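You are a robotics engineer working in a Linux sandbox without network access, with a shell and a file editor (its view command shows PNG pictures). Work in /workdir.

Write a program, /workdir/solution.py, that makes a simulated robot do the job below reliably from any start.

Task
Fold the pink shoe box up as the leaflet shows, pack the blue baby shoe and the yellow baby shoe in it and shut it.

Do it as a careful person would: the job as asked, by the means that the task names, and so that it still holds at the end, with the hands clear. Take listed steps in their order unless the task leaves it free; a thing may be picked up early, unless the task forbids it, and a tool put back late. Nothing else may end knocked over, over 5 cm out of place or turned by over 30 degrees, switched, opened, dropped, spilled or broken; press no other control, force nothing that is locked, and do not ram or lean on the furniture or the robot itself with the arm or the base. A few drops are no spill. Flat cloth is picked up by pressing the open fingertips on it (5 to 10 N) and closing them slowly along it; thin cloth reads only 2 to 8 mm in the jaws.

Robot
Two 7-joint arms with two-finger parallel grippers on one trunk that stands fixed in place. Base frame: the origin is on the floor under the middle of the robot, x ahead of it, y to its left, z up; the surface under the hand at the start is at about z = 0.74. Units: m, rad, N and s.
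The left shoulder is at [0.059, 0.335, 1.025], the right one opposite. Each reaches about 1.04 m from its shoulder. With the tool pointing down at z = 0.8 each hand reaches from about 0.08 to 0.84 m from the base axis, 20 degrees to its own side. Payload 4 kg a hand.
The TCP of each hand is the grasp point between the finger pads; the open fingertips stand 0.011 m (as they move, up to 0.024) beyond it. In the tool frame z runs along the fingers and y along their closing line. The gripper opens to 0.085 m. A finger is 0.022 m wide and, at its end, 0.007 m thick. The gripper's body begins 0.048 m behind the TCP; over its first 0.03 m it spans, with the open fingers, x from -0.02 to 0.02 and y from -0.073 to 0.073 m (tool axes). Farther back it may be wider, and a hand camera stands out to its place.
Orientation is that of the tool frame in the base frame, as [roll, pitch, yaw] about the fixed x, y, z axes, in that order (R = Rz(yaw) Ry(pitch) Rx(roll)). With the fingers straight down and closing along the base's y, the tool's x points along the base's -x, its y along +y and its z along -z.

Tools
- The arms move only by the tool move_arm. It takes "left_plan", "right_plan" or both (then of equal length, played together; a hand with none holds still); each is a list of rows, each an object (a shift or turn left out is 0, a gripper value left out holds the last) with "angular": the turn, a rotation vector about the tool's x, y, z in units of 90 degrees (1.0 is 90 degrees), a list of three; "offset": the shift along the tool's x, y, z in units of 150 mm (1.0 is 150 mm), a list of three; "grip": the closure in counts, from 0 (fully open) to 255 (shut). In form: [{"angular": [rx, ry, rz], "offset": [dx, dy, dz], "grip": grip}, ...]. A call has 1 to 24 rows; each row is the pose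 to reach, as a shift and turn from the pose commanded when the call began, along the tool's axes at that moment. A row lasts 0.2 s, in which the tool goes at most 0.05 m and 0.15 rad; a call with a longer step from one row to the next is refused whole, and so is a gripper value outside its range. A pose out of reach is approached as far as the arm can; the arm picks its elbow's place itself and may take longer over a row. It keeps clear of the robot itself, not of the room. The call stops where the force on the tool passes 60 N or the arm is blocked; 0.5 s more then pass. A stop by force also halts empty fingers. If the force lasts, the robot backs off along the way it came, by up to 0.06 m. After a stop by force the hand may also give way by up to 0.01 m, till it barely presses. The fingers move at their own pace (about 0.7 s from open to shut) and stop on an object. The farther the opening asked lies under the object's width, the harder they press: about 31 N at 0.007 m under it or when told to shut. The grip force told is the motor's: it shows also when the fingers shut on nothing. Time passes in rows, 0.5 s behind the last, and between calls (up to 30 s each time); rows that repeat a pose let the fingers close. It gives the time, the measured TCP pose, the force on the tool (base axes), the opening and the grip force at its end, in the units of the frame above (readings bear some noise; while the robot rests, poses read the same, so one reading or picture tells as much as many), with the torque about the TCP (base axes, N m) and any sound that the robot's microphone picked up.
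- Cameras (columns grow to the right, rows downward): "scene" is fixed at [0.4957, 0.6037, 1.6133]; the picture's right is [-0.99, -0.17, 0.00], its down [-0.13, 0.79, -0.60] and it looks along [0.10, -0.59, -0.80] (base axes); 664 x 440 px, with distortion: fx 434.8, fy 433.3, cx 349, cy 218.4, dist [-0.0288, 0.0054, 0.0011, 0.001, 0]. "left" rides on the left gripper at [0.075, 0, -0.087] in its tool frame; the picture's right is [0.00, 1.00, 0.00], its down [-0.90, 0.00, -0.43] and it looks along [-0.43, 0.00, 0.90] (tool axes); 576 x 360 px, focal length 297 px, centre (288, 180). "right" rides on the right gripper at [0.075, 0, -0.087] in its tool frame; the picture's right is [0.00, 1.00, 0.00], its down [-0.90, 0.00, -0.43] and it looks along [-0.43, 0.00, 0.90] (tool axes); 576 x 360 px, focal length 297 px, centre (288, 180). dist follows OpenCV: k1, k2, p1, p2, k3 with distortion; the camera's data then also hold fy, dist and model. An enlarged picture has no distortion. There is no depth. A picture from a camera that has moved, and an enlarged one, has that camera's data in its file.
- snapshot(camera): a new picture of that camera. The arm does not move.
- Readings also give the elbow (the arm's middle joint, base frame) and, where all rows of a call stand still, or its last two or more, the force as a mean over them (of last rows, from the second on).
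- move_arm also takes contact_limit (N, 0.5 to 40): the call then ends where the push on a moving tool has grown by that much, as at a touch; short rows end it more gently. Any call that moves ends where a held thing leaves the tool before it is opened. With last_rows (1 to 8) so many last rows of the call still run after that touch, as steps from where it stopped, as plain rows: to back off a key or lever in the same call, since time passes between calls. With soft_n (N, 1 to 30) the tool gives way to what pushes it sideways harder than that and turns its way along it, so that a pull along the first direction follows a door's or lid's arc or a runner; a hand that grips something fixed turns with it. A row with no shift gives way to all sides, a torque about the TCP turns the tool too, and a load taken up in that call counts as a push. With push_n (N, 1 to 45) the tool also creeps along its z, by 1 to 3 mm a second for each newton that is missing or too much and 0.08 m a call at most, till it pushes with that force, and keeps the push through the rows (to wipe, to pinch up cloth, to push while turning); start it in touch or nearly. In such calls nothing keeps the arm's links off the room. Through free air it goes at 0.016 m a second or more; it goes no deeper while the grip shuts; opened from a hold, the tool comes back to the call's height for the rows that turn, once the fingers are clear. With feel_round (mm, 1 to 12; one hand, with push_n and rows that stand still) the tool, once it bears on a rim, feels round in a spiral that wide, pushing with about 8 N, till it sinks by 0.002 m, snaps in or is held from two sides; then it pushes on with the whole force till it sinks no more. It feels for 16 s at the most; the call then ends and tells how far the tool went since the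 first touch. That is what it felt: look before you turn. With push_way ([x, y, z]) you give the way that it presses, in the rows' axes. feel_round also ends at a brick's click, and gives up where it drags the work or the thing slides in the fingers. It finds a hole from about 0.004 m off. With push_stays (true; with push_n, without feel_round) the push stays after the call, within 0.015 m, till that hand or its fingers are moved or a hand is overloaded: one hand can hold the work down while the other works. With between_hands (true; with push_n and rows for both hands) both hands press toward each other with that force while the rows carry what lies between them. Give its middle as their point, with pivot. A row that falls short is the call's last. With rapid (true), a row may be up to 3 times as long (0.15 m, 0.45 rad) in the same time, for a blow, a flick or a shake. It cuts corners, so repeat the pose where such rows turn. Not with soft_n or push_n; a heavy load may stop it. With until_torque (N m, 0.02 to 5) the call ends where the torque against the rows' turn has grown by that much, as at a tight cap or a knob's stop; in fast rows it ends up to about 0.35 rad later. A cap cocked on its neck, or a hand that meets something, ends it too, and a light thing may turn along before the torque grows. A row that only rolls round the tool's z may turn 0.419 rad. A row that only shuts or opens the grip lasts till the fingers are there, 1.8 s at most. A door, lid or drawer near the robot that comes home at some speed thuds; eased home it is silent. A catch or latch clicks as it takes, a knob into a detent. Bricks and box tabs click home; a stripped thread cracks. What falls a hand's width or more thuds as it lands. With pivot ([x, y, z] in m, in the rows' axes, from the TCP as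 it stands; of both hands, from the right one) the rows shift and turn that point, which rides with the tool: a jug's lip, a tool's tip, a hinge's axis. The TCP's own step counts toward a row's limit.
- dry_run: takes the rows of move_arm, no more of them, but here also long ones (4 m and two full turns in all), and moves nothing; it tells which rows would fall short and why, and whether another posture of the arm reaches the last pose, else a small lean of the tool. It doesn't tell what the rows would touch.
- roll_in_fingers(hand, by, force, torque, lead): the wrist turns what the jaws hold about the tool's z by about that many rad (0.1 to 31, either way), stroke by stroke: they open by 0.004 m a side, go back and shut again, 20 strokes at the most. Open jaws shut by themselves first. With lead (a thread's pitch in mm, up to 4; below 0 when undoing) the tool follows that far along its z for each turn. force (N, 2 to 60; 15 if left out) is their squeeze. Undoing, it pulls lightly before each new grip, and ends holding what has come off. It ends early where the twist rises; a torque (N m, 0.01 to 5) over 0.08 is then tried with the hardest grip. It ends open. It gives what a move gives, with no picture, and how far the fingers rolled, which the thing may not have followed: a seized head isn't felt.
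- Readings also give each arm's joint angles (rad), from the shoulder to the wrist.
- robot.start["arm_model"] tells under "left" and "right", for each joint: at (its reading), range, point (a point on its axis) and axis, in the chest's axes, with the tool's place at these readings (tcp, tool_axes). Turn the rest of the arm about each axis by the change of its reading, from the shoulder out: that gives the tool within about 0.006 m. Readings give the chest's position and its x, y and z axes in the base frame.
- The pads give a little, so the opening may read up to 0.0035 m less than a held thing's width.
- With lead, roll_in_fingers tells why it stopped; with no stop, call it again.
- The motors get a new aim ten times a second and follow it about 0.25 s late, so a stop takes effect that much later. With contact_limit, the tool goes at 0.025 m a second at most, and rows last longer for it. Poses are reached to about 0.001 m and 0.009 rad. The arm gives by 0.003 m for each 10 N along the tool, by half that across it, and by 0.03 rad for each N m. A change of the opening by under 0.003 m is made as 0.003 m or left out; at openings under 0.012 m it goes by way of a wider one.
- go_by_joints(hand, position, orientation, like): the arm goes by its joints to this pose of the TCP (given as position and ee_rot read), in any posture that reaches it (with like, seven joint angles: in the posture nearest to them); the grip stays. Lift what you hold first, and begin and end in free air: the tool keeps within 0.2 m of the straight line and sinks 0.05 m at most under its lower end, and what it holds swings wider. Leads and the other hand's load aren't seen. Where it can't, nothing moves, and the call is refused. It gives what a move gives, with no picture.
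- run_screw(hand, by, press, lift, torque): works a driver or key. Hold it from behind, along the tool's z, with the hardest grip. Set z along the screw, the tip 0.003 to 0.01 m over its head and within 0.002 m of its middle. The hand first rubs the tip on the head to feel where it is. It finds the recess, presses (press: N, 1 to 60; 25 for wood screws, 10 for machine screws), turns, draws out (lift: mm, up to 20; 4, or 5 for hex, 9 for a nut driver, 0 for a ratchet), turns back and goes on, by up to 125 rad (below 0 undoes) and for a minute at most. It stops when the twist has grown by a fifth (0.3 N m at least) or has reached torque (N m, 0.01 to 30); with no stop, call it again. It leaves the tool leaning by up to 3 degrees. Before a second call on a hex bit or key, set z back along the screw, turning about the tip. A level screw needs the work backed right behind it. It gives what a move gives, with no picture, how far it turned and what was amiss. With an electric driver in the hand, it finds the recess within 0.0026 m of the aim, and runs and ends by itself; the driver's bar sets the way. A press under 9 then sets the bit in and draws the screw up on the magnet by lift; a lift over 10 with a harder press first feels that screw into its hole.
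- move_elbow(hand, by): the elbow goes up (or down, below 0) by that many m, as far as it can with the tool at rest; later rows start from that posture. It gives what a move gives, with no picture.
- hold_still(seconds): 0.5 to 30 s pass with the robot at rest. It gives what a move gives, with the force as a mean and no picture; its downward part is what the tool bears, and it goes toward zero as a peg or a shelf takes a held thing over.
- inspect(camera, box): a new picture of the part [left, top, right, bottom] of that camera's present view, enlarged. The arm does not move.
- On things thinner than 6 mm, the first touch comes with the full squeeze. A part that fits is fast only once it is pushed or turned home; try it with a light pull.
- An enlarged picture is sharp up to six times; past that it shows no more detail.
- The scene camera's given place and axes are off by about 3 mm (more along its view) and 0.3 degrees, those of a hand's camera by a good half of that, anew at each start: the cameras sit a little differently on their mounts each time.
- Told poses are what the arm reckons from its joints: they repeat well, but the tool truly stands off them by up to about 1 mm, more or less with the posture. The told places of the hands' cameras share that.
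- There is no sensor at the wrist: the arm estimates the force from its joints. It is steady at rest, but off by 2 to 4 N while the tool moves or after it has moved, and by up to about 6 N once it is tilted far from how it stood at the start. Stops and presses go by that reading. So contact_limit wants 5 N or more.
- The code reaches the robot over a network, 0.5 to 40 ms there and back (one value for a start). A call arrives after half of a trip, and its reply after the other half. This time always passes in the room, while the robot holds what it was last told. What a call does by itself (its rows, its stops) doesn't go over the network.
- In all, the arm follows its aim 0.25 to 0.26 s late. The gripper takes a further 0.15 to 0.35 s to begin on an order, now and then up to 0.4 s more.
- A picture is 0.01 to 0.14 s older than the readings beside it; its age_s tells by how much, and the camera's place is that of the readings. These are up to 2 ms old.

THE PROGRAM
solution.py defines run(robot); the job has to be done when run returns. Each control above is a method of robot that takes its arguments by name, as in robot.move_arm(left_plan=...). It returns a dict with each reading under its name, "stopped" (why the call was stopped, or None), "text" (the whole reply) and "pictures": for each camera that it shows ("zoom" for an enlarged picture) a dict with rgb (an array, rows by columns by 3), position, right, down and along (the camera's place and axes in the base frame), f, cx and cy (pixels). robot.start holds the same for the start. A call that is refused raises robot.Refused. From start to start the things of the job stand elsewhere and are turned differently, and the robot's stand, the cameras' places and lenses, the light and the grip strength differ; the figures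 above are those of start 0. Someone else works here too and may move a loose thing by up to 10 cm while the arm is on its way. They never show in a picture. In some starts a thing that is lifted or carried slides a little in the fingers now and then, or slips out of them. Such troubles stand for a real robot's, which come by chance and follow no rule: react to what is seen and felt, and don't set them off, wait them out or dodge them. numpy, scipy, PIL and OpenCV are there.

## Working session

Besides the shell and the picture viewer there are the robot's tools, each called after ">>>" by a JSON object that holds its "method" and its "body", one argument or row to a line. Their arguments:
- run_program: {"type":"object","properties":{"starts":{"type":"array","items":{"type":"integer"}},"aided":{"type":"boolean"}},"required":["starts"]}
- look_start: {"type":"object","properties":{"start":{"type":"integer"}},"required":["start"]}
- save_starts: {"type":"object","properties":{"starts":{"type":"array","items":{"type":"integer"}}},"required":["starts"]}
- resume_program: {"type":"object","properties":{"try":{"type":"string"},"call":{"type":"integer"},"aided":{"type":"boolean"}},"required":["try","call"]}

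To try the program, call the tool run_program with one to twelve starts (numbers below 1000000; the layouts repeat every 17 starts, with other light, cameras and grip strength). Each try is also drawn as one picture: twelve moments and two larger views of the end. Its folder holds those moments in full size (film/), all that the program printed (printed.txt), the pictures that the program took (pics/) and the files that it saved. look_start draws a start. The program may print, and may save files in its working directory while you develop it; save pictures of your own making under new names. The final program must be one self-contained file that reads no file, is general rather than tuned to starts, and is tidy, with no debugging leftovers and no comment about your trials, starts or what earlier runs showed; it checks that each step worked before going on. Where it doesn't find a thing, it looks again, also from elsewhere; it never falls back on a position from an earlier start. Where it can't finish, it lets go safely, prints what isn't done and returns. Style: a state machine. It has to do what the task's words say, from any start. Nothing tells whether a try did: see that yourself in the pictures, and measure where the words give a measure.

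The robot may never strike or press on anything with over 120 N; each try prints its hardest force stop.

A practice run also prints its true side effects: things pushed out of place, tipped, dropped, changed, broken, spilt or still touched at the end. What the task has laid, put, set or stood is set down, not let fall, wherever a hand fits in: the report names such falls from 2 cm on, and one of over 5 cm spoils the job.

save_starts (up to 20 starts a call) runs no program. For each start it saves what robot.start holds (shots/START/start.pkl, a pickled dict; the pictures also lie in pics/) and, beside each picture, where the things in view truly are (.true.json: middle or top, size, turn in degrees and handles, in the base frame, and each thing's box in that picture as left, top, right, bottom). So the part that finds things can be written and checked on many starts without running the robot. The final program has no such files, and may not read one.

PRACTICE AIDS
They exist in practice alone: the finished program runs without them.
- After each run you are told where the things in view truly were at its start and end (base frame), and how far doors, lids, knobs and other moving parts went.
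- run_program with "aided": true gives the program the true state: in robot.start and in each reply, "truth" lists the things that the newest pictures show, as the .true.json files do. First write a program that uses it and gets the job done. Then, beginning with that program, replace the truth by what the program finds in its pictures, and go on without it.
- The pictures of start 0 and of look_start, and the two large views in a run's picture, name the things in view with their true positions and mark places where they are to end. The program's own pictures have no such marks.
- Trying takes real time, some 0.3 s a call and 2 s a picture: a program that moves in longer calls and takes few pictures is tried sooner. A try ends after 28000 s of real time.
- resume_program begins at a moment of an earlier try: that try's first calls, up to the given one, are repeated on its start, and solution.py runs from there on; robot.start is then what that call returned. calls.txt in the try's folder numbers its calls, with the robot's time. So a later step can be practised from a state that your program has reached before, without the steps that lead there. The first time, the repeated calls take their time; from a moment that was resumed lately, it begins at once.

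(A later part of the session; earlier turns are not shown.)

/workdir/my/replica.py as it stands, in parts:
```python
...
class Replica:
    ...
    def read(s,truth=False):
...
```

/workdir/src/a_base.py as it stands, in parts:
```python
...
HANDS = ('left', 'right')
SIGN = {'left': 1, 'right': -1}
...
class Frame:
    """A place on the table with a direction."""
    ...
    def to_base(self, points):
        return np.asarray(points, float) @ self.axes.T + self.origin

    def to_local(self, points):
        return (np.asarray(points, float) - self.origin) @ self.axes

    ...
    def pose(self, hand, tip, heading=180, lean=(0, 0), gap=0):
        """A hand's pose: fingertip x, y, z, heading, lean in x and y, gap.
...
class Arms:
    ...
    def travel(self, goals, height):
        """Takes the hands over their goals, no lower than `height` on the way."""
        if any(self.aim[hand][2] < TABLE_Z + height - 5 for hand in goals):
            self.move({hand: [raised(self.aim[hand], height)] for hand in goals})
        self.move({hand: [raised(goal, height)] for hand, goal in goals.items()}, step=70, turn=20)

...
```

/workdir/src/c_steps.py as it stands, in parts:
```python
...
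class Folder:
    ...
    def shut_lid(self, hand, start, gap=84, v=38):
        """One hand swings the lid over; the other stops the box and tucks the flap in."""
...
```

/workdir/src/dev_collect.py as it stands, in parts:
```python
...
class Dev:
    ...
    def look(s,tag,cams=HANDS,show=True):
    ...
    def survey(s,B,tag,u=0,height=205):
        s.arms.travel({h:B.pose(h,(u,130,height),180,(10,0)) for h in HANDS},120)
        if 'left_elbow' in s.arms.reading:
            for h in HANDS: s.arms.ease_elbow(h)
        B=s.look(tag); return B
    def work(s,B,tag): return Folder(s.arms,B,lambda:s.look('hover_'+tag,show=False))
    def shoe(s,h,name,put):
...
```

```bash
cd /workdir; cat src/c_steps.py; cat src/dev_collect.py
```

```text
# ---------------------------------------------------------------- the folding

def back_and_up(angle):
    """The u, w direction of a front panel that is folded up by this angle."""
    return np.array([-cos(angle), sin(angle)])


def on_inner_wall(front, slope, along):
    """A point on the inner wall's outside; `slope` is the sum of the three folds."""
    ridge = min(front + 82, front + 0.85 * (slope - front))
    return ([-FLOOR_U, SKIN] + WALL * back_and_up(front) + RIDGE * back_and_up(ridge)
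            + (along - RIDGE) * back_and_up(slope) + SKIN * back_and_up(slope - 90))


def on_lid(back, slope, along, inward=0):
    """A u, w point beside the lid; `slope` is the sum of the two folds."""
    return np.array([FLOOR_U + WALL * cos(back) + along * cos(slope) - inward * sin(slope),
                     SKIN + WALL * sin(back) + along * sin(slope) + inward * cos(slope)])


class Folder:
    """The motions that work on the box, which stands at `box`."""

    def __init__(self, arms, box, confirm):
        self.arms = arms
        self.box = box
        self.confirm = confirm

    def approach(self, goals, height=100):
        """Hovers, makes sure that the box is still there, and goes down."""
        self.arms.travel(goals, height)
        self.confirm()
        self.arms.move({hand: [goal] for hand, goal in goals.items()})

    def hold_and_approach(self, hand, goal, spot, heading=180, lean=(0, 10), depth=9):
        """Brings a hand to its goal; the other one pins the card to the table."""
        holder = OTHER[hand]
        self.approach({hand: goal, holder: self.box.pose(holder, (*spot, 12), heading, lean)})
        held = self.box.pose(holder, (*spot, -depth), heading, lean)
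        self.arms.move({holder: [held]}, step=7)
        if not depth - 3 < self.arms.give(holder)[2] < depth + 8:
            raise Trouble('the holding hand is not on the card')
        return held

    def slide_to(self, goal, half_width, height):
        """Takes the card between the two hands and slides it to the goal."""
        def beside(frame, hand, out, w=height):
            return frame.pose(hand, (0, half_width + FINGER + out, w), 270, gap=70)

        start = self.box
        count = int(max(abs(goal.yaw - start.yaw) / 3, start.distance(goal) / 15)) + 1
        way = [start.toward(goal, share) for share in np.linspace(0, 1, count + 1)]
        self.approach({hand: beside(start, hand, 12, height + 15) for hand in HANDS})
        self.arms.move({hand: [beside(start, hand, out) for out in (12, -4, -4)] for hand in HANDS}, step=6)
        self.arms.move({hand: [beside(frame, hand, -4) for frame in way]
                        + [beside(goal, hand, out) for out in (-4, -1, 5)]
                        + [beside(goal, hand, 5, height + 20)] for hand in HANDS})

    def fold_over(self, hand, u, hinge, width, top, spot):
        """Prises a panel up by its edge, gets under it and lays it over to `top`."""
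        def edge(out, w, lean):
            tip = (u, hinge + out + FINGER * cos(lean), w - FINGER * sin(lean))
            return self.box.pose(hand, tip, 270, (0, lean))

        def arc(angle, radius, under, lean):
            return edge(radius * cos(angle) + under * sin(angle),
                        SKIN + radius * sin(angle) - under * cos(angle), lean)

        radius = width - 9
        self.hold_and_approach(hand, edge(width + 8, 10, 0), spot)
        prise = [arc(angle, radius, max(-0.2, 1.8 - angle / 5), 0) for angle in range(5, 61, 5)]
        self.arms.move({hand: [edge(width + 8, -0.5, 0), edge(radius, -0.5, 0)] + prise}, step=6)
        self.arms.move({hand: [arc(55, width + 4.5, 4, 0), edge(width + 6, 25, 12), edge(width + 6, 10.5, 25),
                               edge(width - 8, 10.5, 25), arc(40, radius, SKIN, 35)]}, step=12)
        over = [arc(angle, radius, SKIN, min(35, 73.5 - 0.35 * angle))
                for angle in [*range(50, top - 5, 12), top]]
        self.arms.move({hand: over}, step=12)
        self.arms.wait(5)
        self.arms.move({hand: over[-2:3:-2] + [arc(75, radius, 6, 35)]}, step=25)

    def fold_side(self, hand):
        self.fold_over(hand, -25, FLOOR_V, SIDE, 153, (30, 35))

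    def fold_wing(self, hand):
        self.fold_over(hand, 218, LID_V, WING, 165, (158, 40))

    def fold_ears(self, hand, ears):
        """Swings ears in, each lying loosely between the jaws.

        `ears` lists their ends of the side (-1 front, 1 back) and angles.
        """
        def around(end, angle, gap, w=21.5, push=0):
            tip = (end * (SIDE_U + 45 * cos(angle)), FLOOR_V + 0.4 - 45 * sin(angle) - push, w)
            return self.box.pose(hand, tip, 270 + end * (90 - angle), (0, 1), gap)

        for number, (end, angle) in enumerate(ears):
            start = around(end, angle + 4, 44)
            if number == 0:
                self.hold_and_approach(hand, raised(start, 75), (240, 65), 180, (8, 12), 5)
            else:
                self.arms.travel({hand: start}, 75)
            self.arms.move({hand: [start]})
            swing = [around(end, a, 7) for a in [angle + 6] * 4 + [*np.linspace(angle + 12, 150, 11), 150]]
            self.arms.move({hand: swing}, step=50, turn=20)
            self.arms.wait(3.5)
            back = [around(end, a, 7, push=push) for a, push in ((135, 0), (120, 1), (105, 2), (92, 2), (92, 2))]
            self.arms.move({hand: back + [around(end, 90, 24, push=2)] * 4 + [around(end, 90, 24, 76)]},
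                           step=50, turn=20)

    def roll_front(self, hand, v=32):
        """Raises the front wall and rolls its inner wall over the ears and down."""
        def face(point):
            return self.box.pose(hand, (point[0] - FINGER, v, point[1]))

        def hook(front, bend, lead, overlap):
            edge = on_inner_wall(front, front + bend, RIDGE + INNER)
            return face(edge - lead * back_and_up(front) + [1, -overlap])

        def carry(front, bend):
            return face(on_inner_wall(front, front + bend, 45) - 2 * back_and_up(front) + [1, 0])

        def straddle(point, gap):
            return self.box.pose(hand, (point[0] - gap / 2, v, point[1]), 270, gap=gap)

        def tuck(front, slope, outer_finger):
            point = ([-FLOOR_U, SKIN] + WALL * back_and_up(front) + RIDGE * back_and_up(front + 70)
                     + 37 * back_and_up(slope) + back_and_up(slope + 90))
            return straddle(point, point[0] - outer_finger)

        move, holder = self.arms.move, OTHER[hand]
        held = self.hold_and_approach(hand, face((FRONT_END - 10, 10)), (26, 27), 360, (28, 0), 11)
        braced = self.box.shifted(held, [-6, 0, 0])
        move({hand: [face((FRONT_END + ahead, -0.3)) for ahead in (-10, 0, 6)],
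              holder: [held, held, braced]}, step=5)
        move({hand: [face(on_inner_wall(0, bend, 55) + [lead - 2.5, -0.5])
                     for bend, lead in ((8, 7), (16, 9), (24, 10), (32, 10), (40, 9))]}, step=4)
        move({hand: [face((FRONT_END - 5, 28)), face((FRONT_END - 6, 0.5))], holder: [held]}, step=10)
        move({hand: [face((FRONT_END + 8, 0.5)), hook(5, 18, 7, 8), hook(10, 28, 6, 8), hook(16, 40, 5, 8)],
              holder: [braced]}, step=5)
        move({hand: [hook(22, 54, 4, 9), hook(26, 64, 4, 12)], holder: [braced, held]}, step=5)
        move({hand: [carry(*folds) for folds in ((32, 76), (40, 85), (50, 91), (60, 95), (70, 98), (80, 100))]},
             step=6)
        top = on_inner_wall(80, 180, 45) - [0, 2.5]
        move({hand: [straddle(top, 0)]})
        move({hand: [straddle(top, gap) for gap in np.linspace(8, top[0] + 104, 8)]}, step=5)
        move({hand: [tuck(80, 188, -104), tuck(80, 198, -102), tuck(80, 208, -96)]}, step=5)
        move({hand: [tuck(82, 215, -84), tuck(85, 225, -80), tuck(87, 235, -78)]}, step=5)
        move({hand: [tuck(88, 245, -77), tuck(89, 255, -76)]}, step=5)
        move({hand: [straddle((-69, 19), 0)] * 5}, step=6)

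    def lock_front(self, hand, v=35):
        """Pinches the doubled wall and presses on its ridge till the tabs click."""
        def pinch(gap, lean=20):
            return self.box.pose(hand, (-70, v, 21), 270, (0, lean), gap)

        def press(w, v=62):
            return self.box.pose(presser, (-69, v, w), 450, (0, 28))

        move, presser = self.arms.move, OTHER[hand]
        move({hand: [pinch(12, 0)] * 2,
              presser: [self.box.pose(presser, tip, 360, (28, 0)) for tip in ((35, 27, 30), (60, 40, 90))]})
        move({hand: [pinch(12)],
              presser: [self.box.pose(presser, (20, 110, 100), 450, (10, 28)), press(100, 110), press(72)]},
             step=60, turn=18)
        for attempt in range(4):
            move({hand: [pinch(0)] * 4})
            if attempt % 2:
                move({hand: [pinch(15)] * 4})
            move({presser: [press(64), press(54), press(54)]}, step=5)
            if attempt % 2:
                move({hand: [pinch(0)] * 4})
            move({hand: [pinch(15)] * 4})
            move({presser: [press(48)] * 8}, step=3)
            move({presser: [press(70)]}, step=10)
            if self.arms.clicked:
                break
        move({hand: [pinch(30)] * 3 + [self.box.shifted(pinch(30), [0, 20 * SIGN[hand], 80])],
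              presser: [press(80, 70)] * 3 + [press(120, 110)]}, step=20)

    def crease_flap(self, hand, top=104):
        """Bends the flap just so far that it stays springy and can hold the lid."""
        def edge(out, w, v):
            return self.box.pose(hand, (LID_END + out + FINGER, v, w), 180, (0, 6))

        def arc(angle, radius, under, v):
            return edge(radius * cos(angle) + under * sin(angle),
                        SKIN + radius * sin(angle) - under * cos(angle), v)

        def hook(angle):
            return edge(FLAP * cos(angle) + SKIN * sin(angle) - 2, FLAP * sin(angle) - 10.5, 60)

        move, holder, radius = self.arms.move, OTHER[hand], FLAP - 9
        held = self.hold_and_approach(hand, edge(FLAP + 8, 10, 30), (139, -15), 180, (-15, 8), 7)
        prise = [arc(angle, radius, max(-0.2, 1.8 - angle / 5), 30) for angle in range(5, 61, 5)]
        move({hand: [edge(out, -0.3, 30) for out in (FLAP + 8, FLAP, radius)] + prise,
              holder: [held, held, self.box.shifted(held, [6, 0, 0])]}, step=6)
        move({hand: [arc(55, FLAP + 4.5, 4, 30), edge(FLAP + 6, 25, 30), edge(FLAP + 6, 8, 60), edge(FLAP - 4, 8, 60)]
              + [hook(angle) for angle in (35, 50, 65, 80)] + [arc(top, 33, SKIN, 60)], holder: [held]}, step=10)
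        self.arms.wait(1)
        move({hand: [hook(70), hook(45), edge(38, 60, 60)]}, step=25)

    def raise_back(self, hand, top=84, lean=17):
        """Lifts the lid by a wing, which stands the back wall up."""
        def on_wing(back, gap, away=0):
            u, w = on_lid(back, back, 80 + away * sin(lean), 18 + away * cos(lean))
            return self.box.pose(hand, (u, LID_V - SKIN - 0.06 * away, w), 180, (lean - back, -4), gap)

        move = self.arms.move
        self.hold_and_approach(hand, on_wing(0, 36, 45), (-30, 30), 180, (-6, 8))
        move({hand: [on_wing(0, 36)] + [on_wing(0, 0)] * 5}, step=15)
        move({hand: [on_wing(back, 0) for back in np.linspace(0, top, 13)]}, step=25)
        self.arms.wait(4)
        move({hand: [on_wing(back, 0) for back in np.linspace(top, 44, 5)]
              + [on_wing(44, 36)] * 4 + [on_wing(44, 36, 50)]}, step=25)

    def shut_lid(self, hand, start, gap=84, v=38):
        """One hand swings the lid over; the other stops the box and tucks the flap in."""
        def across(lean):
            return np.array([cos(lean), -sin(lean)])

        def finger(point, lean, spin=0):
            half = gap / 2 + 3
            u, w = point + half * sin(spin) * across(lean)
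            return self.box.pose(hand, (u, v - half * cos(spin), w), 180 + spin, (lean, 0), gap)

        def behind(back, overlap, lean, clear=-1):
            corner = on_lid(back, back, LID, -SKIN)
            return finger(corner + (FINGER + clear) * across(lean) + overlap * across(lean + 90), lean)

        def push(slope, along, lean, spin=0):
            thickness = FINGER * cos(spin) + 3.5 * sin(spin)
            return finger(on_lid(90, slope, along, -SKIN) + thickness * across(lean), lean, spin)

        def clamp(ajar):
            return finger([FLOOR_U + SKIN, 42] - (gap + 3) * across(ajar + 8), ajar + 8, 90)

        def front(u, w, lean):
            return self.box.pose(helper, (u - FINGER * cos(lean), 0, w - FINGER * sin(lean)), 180, (-lean, 0), 76)

        def on_flap(ajar, bend, push_in=0):
            slope = 180 - ajar + bend
            point = on_lid(90, 180 - ajar, LID) + 26 * across(-slope) + SKIN * across(90 - slope)
            return front(*(point + push_in * across(ajar - 15)), 15)

        move, helper, wall = self.arms.move, OTHER[hand], -FLOOR_U - SKIN
        self.approach({helper: front(wall - 14, 40, 35), hand: behind(start, 22, -5, 24)}, 185)
        move({helper: [front(wall, 40, 35)], hand: [behind(start, 22, 0, 14)]}, step=10)
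        move({hand: [behind(*way) for way in np.linspace((start, 22, 0), (70, 15, 14), 5)]}, step=15)
        move({hand: [behind(80, 17, 18), push(92, 116, 22), push(98, 104, 26), push(104, 92, 30),
                     push(110, 84, 32), push(118, 82, 34)]}, step=15)
        move({hand: [push(118 + k, 82, 34, 15 * k) for k in range(1, 7)]}, step=25)
        move({hand: [push(134, 82, 34, 90), push(144, 82, 34, 90), clamp(26)]}, step=15)
        move({helper: [front(-112, 50, 35), front(-118, 100, 25), front(-105, 135, 15)]}, step=25)
        move({helper: [on_flap(26, bend, 0.15 * max(0, bend - 60))
                       for bend in (20, 40, 55, 65, 75, 85, 95, 102, 108)]}, step=8)
        move({hand: [clamp(ajar) for ajar in (22, 18, 14)],
              helper: [on_flap(ajar, 108, 7) for ajar in (23, 19, 15)]}, step=6)
        move({helper: [on_flap(15, 108, -8), front(-115, 70, 15)]}, step=10)
        move({hand: [clamp(8), clamp(4)]}, step=5)
        if self.arms.give(hand)[2] > 3.5:
            raise Trouble('the flap is not inside the front wall')
        move({hand: [clamp(0), clamp(-4)]}, step=5)
        self.arms.wait(8)
        move({hand: [self.box.shifted(clamp(-4), shift) for shift in ([3, 0, 9], [8, 0, 40])]}, step=6)


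import pickle
np.set_printoptions(precision=1,suppress=True,linewidth=200)
def things(r):
    return {x['name'].replace('pink shoe box ','').replace('pink shoe box','box').replace('lid wing','wing').replace('lid flap','flap'):x for x in r}
def truebox(T):
    ds=[]
    for n,key,u,v in [('back wall','pivot',74.1,0),('front wall','pivot',-74.1,0),('left side','pivot',0,96.5),('right side','pivot',0,-96.5),('box','centre',0,0)]:
        if n in T: ds.append((u,v,*(np.array(T[n][key][:2])*1000)))
    if 'lid' in T and 'back wall' in T and abs(T['back wall']['now'])<1 and abs(T['lid']['now'])<1: ds.append((196.2,0,*(np.array(T['lid']['centre'][:2])*1000)))
    ds=np.array(ds); A=ds[:,:2]; B=ds[:,2:]; a=A-A.mean(0); b=B-B.mean(0)
    yaw=np.degrees(np.arctan2((a[:,0]*b[:,1]-a[:,1]*b[:,0]).sum(),(a*b).sum())) if len(ds)>1 else (T['box']['yaw']+180)%180-90
    return Frame(*(B.mean(0)-rotation([0,0,yaw])[:2,:2]@A.mean(0)),yaw)
def short(n): return ''.join(w[0] for w in n.split()).upper() if ' ' in n else n
class Dev:
    def __init__(s,robot):
        s.r=robot; s.arms=Arms(robot); s.k=0; s.prev={}; s.T={}
        note=s.arms.note
        def logged(reading):
            note(reading)
            extra=[l for l in reading['text'].split('\n') if not l.startswith(('stops so far','time','left_','right_','chest','left joints','right joints'))]
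            if extra: print('  TEXT',robot._n,extra)
        s.arms.note=logged
        mv=s.arms.move
        def move(*a,**k):
            try: return mv(*a,**k)
            finally:
                with open('log.txt','a') as f:
                    for h in HANDS:
                        R=s.arms.reading
                        print(robot._n,R['time'],h[0],'q',s.arms.aim[h],'give',s.arms.give(h),'w',round(s.arms.width(h),1),'F',np.array(R[h+'_force']),'el',(np.array(R.get(h+'_elbow',[0]))*1000).round(),'j',np.degrees(R.get(h+'_joint angles',[0])).round().astype(int),file=f)
        s.arms.move=move
    def look(s,tag,cams=HANDS,show=True):
        pics={}; T={}
        for c in cams:
            r=s.r.snapshot(camera=c); pics[c]=r['pictures'][c]; T.update(things(r['truth']))
        s.k+=1; pickle.dump(dict(pics=pics,truth=T,aim=dict(s.arms.aim)),open(f'v{s.k:02d}_{tag}.pkl','wb')); s.T.update(T)
        if show:
            B=truebox(T); now={n:t['now'] for n,t in T.items() if 'now' in t}
            print(tag,'n',s.r._n,'t',s.arms.reading['time'],B.origin[:2],round(B.yaw,1),' '.join(f'{short(n)}={a:.0f}' for n,a in sorted(now.items()) if abs(a-s.prev.get(n,0))>1.5))
            s.prev.update(now); return B
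    def survey(s,B,tag,u=0,height=205):
        s.arms.travel({h:B.pose(h,(u,130,height),180,(10,0)) for h in HANDS},120)
        if 'left_elbow' in s.arms.reading:
            for h in HANDS: s.arms.ease_elbow(h)
        B=s.look(tag); return B
    def work(s,B,tag): return Folder(s.arms,B,lambda:s.look('hover_'+tag,show=False))
    def shoe(s,h,name,put):
        arms=s.arms; t=s.T[name]; c=np.array(t['centre'])*1000
        heading=180+SIGN[h]*wrap(SIGN[h]*(t['yaw']-180),20,180)
        def at(w,gap): return np.array([c[0],c[1],TABLE_Z+w,heading,0,0,gap])
        arms.travel({h:at(120,80)},200); arms.move({h:[at(120,80)]}); s.look('shoe',[h],False)
        c=np.array(s.T[name]['centre'])*1000
        arms.move({h:[at(40,80)]}); print('touch',arms.move({h:[at(11,80)]},step=7,touch=12))
        arms.move({h:[at(9,45)]+[at(9,0)]*5},step=20); w=arms.width(h)
        heading2=put.yaw+180*round((heading-put.yaw)/180); grip=w-10
        def to(z,gap): return np.array([*put.origin[:2],TABLE_Z+z,heading2,0,0,gap])
        arms.move({h:[at(9,grip),at(95,grip),to(95,grip)]},step=35,turn=12,carrying=True); s.look('held',[h],False)
        print('shoe',w,arms.width(h),'touch',arms.move({h:[to(12,grip)]},step=7,touch=10,carrying=True),arms.actual(h))
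        p=arms.aim[h].copy(); p[6]=w+10
        arms.move({h:[p]*4+[raised(p,120)]},step=30)
def run(robot):
    try: run2(robot)
    except Exception as e: print('ERR',repr(e))
def run2(robot):
    d=Dev(robot); arms=d.arms; W=Frame(470,0,0)
    arms.travel({h:W.pose(h,(0,190,300),180,(15,0)) for h in HANDS},200)
    B=d.look('wide',HANDS+('scene',))
    ys=[d.T[n]['centre'][1]*1000 for n in ('blue baby shoe','yellow baby shoe')]
    G=Frame(387,np.clip(np.mean(ys),-30,30),0)
    d.work(B,'square').slide_to(G,150,-0.3)
    arms.travel({h:G.pose(h,(60,130,190),270,(0,25)) for h in HANDS},120); d.look('calib',show=False)
    B=d.survey(G,'flat')
    for h in HANDS: d.work(B,'side').fold_side(h); B=d.survey(G,'side')
    for h in HANDS: d.work(B,'ears').fold_ears(h,[(-1,-12),(1,-12)]); B=d.survey(G,'ears')
    h='left' if G.origin[1]>=0 else 'right'; o=OTHER[h]
    f=d.work(B,'front'); f.roll_front(h); f.lock_front(h); B=d.survey(G,'front',60)
    for k in HANDS: d.work(B,'wing').fold_wing(k); B=d.survey(G,'wing',100)
    d.work(B,'flap').crease_flap(h); B=d.survey(G,'flap',100)
    d.work(B,'raise').raise_back(h); B=d.survey(G,'raised',20,230)
    for k,name in zip(HANDS,('blue baby shoe','yellow baby shoe')):
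        d.shoe(k,name,Frame(*B.to_base([0,40*SIGN[k],0])[:2],B.yaw)); B=d.survey(G,'packed',20,230)
        print(name,B.to_local(np.array(d.T[name]['centre'])*1000),d.T[name]['yaw'])
    d.work(B,'shut').shut_lid(h,33); B=d.survey(G,'shut')
```

```bash
cd /workdir; sed -n 160,200p runs/037_start20/calls.txt; cat runs/037_start20/printed.txt | cut -c1-220; ls runs/037_start20
```

```text
160 272.7 s move_arm
161 272.7 s snapshot
162 272.7 s snapshot
163 273.9 s move_arm
164 275.0 s move_arm
165 277.3 s move_arm
166 281.1 s move_arm
167 285.7 s hold_still
168 289.6 s move_arm
169 290.9 s move_arm
170 292.4 s move_arm
171 292.4 s snapshot
172 292.4 s snapshot
173 293.9 s move_arm
174 294.8 s move_arm
175 294.9 s snapshot
176 295.8 s move_arm
177 297.4 s move_arm
178 299.1 s move_arm
179 301.4 s move_arm
wide n 5 t 1.6 [529.6 -22.1] -35.3 
flat n 20 t 22.3 [387.4  -4.8] 0.2 
side n 34 t 46.3 [388.   -6.2] 0.7 LBE=-12 LFE=-12 LS=85
side n 48 t 69.9 [388.8  -4.8] 0.0 RBE=-12 RFE=-12 RS=85
ears n 67 t 103.5 [389.8  -4.8] 0.2 LBE=84 LFE=83 LS=83
ears n 86 t 137.4 [390.   -3.8] 0.0 RBE=84 RFE=84 RS=83
  TEXT 101 ['stopped in row 5 (right hand): the held thing left the tool; the commanded pose is now the measured one']
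  TEXT 109 ['heard: click, click']
front n 117 t 195.2 [392.  -10.2] 0.0 FW=90 IW=98 LFE=90 LS=89 RFE=90 RS=89 WT=82
wing n 132 t 222.6 [393.7  -8.2] -0.8 LW=94
wing n 147 t 250.5 [394.9  -9.7] -0.1 RW=94
flap n 160 t 271.1 [393.5  -9.2] -0.8 
raised n 173 t 292.4 [394.3  -9.7] -0.3 flap=51
touch False
  TEXT 180 ['stopped in row 9 (left hand): the held thing left the tool; the commanded pose is now the measured one']
ERR Trouble('stopped in row 9 (left hand): the held thing left the tool; the commanded pose is now the measured one')
calls.txt
film
film.png
log.txt
pics
printed.txt
solution.py
v01_wide.pkl
v02_hover_square.pkl
v03_calib.pkl
v04_flat.pkl
v05_hover_side.pkl
v06_side.pkl
v07_hover_side.pkl
v08_side.pkl
v09_hover_ears.pkl
v10_ears.pkl
v11_hover_ears.pkl
v12_ears.pkl
v13_hover_front.pkl
v14_front.pkl
v15_hover_wing.pkl
v16_wing.pkl
v17_hover_wing.pkl
v18_wing.pkl
v19_hover_flap.pkl
v20_flap.pkl
v21_hover_raise.pkl
v22_raised.pkl
v23_shoe.pkl
```

```bash
cd /workdir/src; python3 - <<'E'
s=open('dev_collect.py').read()
i=s.index('def run2(robot):')
open('dev_lib.py','w').write(s[:i])
open('dev_collect.py','w').write(s[i:])
E
cat > dev_pack.py <<'E'
def run2(robot):
    d=Dev(robot); arms=d.arms
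    G=Frame(387,-5,0)
    B=d.look('raised',HANDS+('scene',)); h='right'
    for k,name in zip(HANDS,('blue baby shoe','yellow baby shoe')):
        for attempt in range(3):
            try:
                d.shoe(k,name,Frame(*B.to_base([0,40*SIGN[k],0])[:2],B.yaw)); ok=True
            except Trouble as e: print('trouble',e); ok=False
            B=d.survey(G,'packed',20,230); d.look('packedall',HANDS+('scene',),False)
            print(name,B.to_local(np.array(d.T[name]['centre'])*1000),d.T[name]['yaw'])
            if ok: break
    d.work(B,'shut').shut_lid(h,33); B=d.survey(G,'shut')
    d.look('shutall',HANDS+('scene',),False)
    arms.travel({h:G.pose(h,(-120,130,170),180,(-20,10)) for h in HANDS},120); d.look('shutfront',show=False)
E
cat a_base.py c_steps.py dev_lib.py dev_pack.py > ../solution.py
```

```text
(no output)
```

>>> {"method": "resume_program", "body": {
  "try": "037_start20",
  "call": 170,
  "aided": true
}}

```text
start 20: the program ran to its end; ended at 403 s after 92 calls; force stops 0; side effects: none; picture: runs/038_start20/film.png
truly, at the start (base frame, m): pink shoe box middle [0.53, -0.022, 0.741], turned -125.0 degrees; blue baby shoe middle [0.479, 0.315, 0.755], turned -103.0 degrees; pink shoe box inside top [0.531, -0.023, 0.743], turned -125.0 degrees; yellow baby shoe middle [0.479, -0.325, 0.755], turned 159.0 degrees; pink shoe box left front ear middle [0.519, 0.136, 0.741], turned to -0.0 degrees (shut 90.0, open 0.0); pink shoe box right back ear middle [0.54, -0.18, 0.741], turned to 0.0 degrees (shut 90.0, open 0.0); pink shoe box right side middle [0.458, -0.123, 0.741], turned to 0.0 degrees (shut 90.0, open 0.0); pink shoe box left side middle [0.601, 0.078, 0.741], turned to 0.0 degrees (shut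 90.0, open 0.0); pink shoe box right lid wing middle [0.627, -0.229, 0.741], turned to 0.0 degrees (shut 90.0, open 0.0); pink shoe box wall top middle [0.423, 0.054, 0.741], turned to -0.0 degrees (shut 90.0, open 0.0); pink shoe box inner wall middle [0.399, 0.071, 0.741], turned to -0.0 degrees (shut 90.0, open 0.0); pink shoe box front wall middle [0.447, 0.036, 0.741], turned to -0.0 degrees (shut 90.0, open 0.0); pink shoe box back wall middle [0.612, -0.08, 0.741], turned to -0.0 degrees (shut 90.0, open 0.0); pink shoe box right front ear middle [0.377, -0.065, 0.741], turned to -0.0 degrees (shut 90.0, open 0.0); pink shoe box lid middle [0.69, -0.136, 0.741], turned to 0.0 degrees (shut 90.0, open 0.0); pink shoe box left back ear middle [0.682, 0.02, 0.741], turned to 0.0 degrees (shut 90.0, open 0.0)
truly, at the end (base frame, m): pink shoe box middle [0.395, 0.022, 0.741], turned -92.0 degrees; pink shoe box wall top middle [0.324, 0.024, 0.795], turned to 81.4 degrees (shut 90.0, open 0.0); pink shoe box front wall middle [0.321, 0.025, 0.768], turned to 89.5 degrees (shut 90.0, open 0.0); pink shoe box inner wall middle [0.328, 0.024, 0.769], turned to 97.8 degrees (shut 90.0, open 0.0); pink shoe box lid flap middle [0.333, 0.024, 0.766], turned to 84.8 degrees (shut 90.0, open 0.0); pink shoe box left side middle [0.399, 0.118, 0.768], turned to 89.8 degrees (shut 90.0, open 0.0); pink shoe box left lid wing middle [0.404, 0.112, 0.771], turned to 93.6 degrees (shut 90.0, open 0.0); pink shoe box right side middle [0.392, -0.074, 0.768], turned to 91.4 degrees (shut 90.0, open 0.0); pink shoe box right lid wing middle [0.397, -0.071, 0.771], turned to 88.8 degrees (shut 90.0, open 0.0); pink shoe box lid middle [0.403, 0.022, 0.791], turned to 95.0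 degrees (shut 90.0, open 0.0); pink shoe box back wall middle [0.471, 0.019, 0.768], turned to 87.8 degrees (shut 90.0, open 0.0)
truly, parts that move: pink shoe box left front ear turns from 90 (shut) to 0 (open) degrees: -0 at the start, -27.9 to 145.4 on the way, 89.6 at the end; pink shoe box right back ear turns from 90 (shut) to 0 (open) degrees: 0 at the start, -27.9 to 146 on the way, 89.5 at the end; pink shoe box right side turns from 90 (shut) to 0 (open) degrees: 0 at the start, 0 to 146.7 on the way, 91.4 at the end; pink shoe box left side turns from 90 (shut) to 0 (open) degrees: 0 at the start, 0 to 146.5 on the way, 89.8 at the end; pink shoe box right lid wing turns from 90 (shut) to 0 (open) degrees: 0 at the start, 0 to 160.4 on the way, 88.8 at the end; pink shoe box wall top turns from 90 (shut) to 0 (open) degrees: -0 at the start, -0.4 to 82.7 on the way, 81.4 at the end; pink shoe box inner wall turns from 90 (shut) to 0 (open) degrees: -0 at the start, -0.1 to 109.1 on the way, 97.8 at the end; pink shoe box front wall turns from 90 (shut) to 0 (open) degrees: -0 at the start, -0.1 to 90.5 on the way, 89.5 at the end
raised n 4 t 292.4 [394.2  -9.6] -0.3 BW=36 flap=51 FW=90 IW=98 LBE=84 LFE=90 LS=89 LW=94 RBE=84 RFE=90 RS=89 RW=93 WT=82
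touch False
  TEXT 11 ['heard: thud', 'stopped in row 9 (left hand): the held thing left the tool; the commanded pose is now the measured one']
trouble stopped in row 9 (left hand): the held thing left the tool; the commanded pose is now the measured one
packed n 15 t 304.7 [394.2  -9.6] -0.3 
blue baby shoe [ 57.4 242.9  15. ] -123.0
touch False
shoe 43.3 43.3 touch False [394.5  30.1 752.5 179.8   0.1   0.1  33.3]
packed n 31 t 321.8 [394.2  -9.6] -0.3 
blue baby shoe [ 1.6 39.6 18. ] 179.0
touch False
  TEXT 41 ['stopped in row 13 (right hand): the held thing left the tool; the commanded pose is now the measured one']
trouble stopped in row 13 (right hand): the held thing left the tool; the commanded pose is now the measured one
packed n 45 t 335.6 [394.2  -9.6] -0.3 
yellow baby shoe [  3.1 -54.4  18. ] 178.0
  TEXT 53 ["stopped in row 3 (right hand): the force on the tool changed by as much as was asked; the commanded pose now lies on the row's line, as far along as the tool got"]
touch True
shoe 79.2 69.9 touch False [394.2 -50.5 749.4  -0.5   0.2  -0.   69.2]
packed n 61 t 355.6 [397.   20.6] -1.2 RBE=88 RS=92
yellow baby shoe [  3.5 -72.5  18. ] 173.0
  TEXT 78 ['stopped in row 3 (right hand): the held thing left the tool; the commanded pose is now the measured one']
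shut n 87 t 400.8 [395.4  21.8] -2.2 BW=88 flap=85 LBE=90 lid=95 RBE=90 RW=89
```

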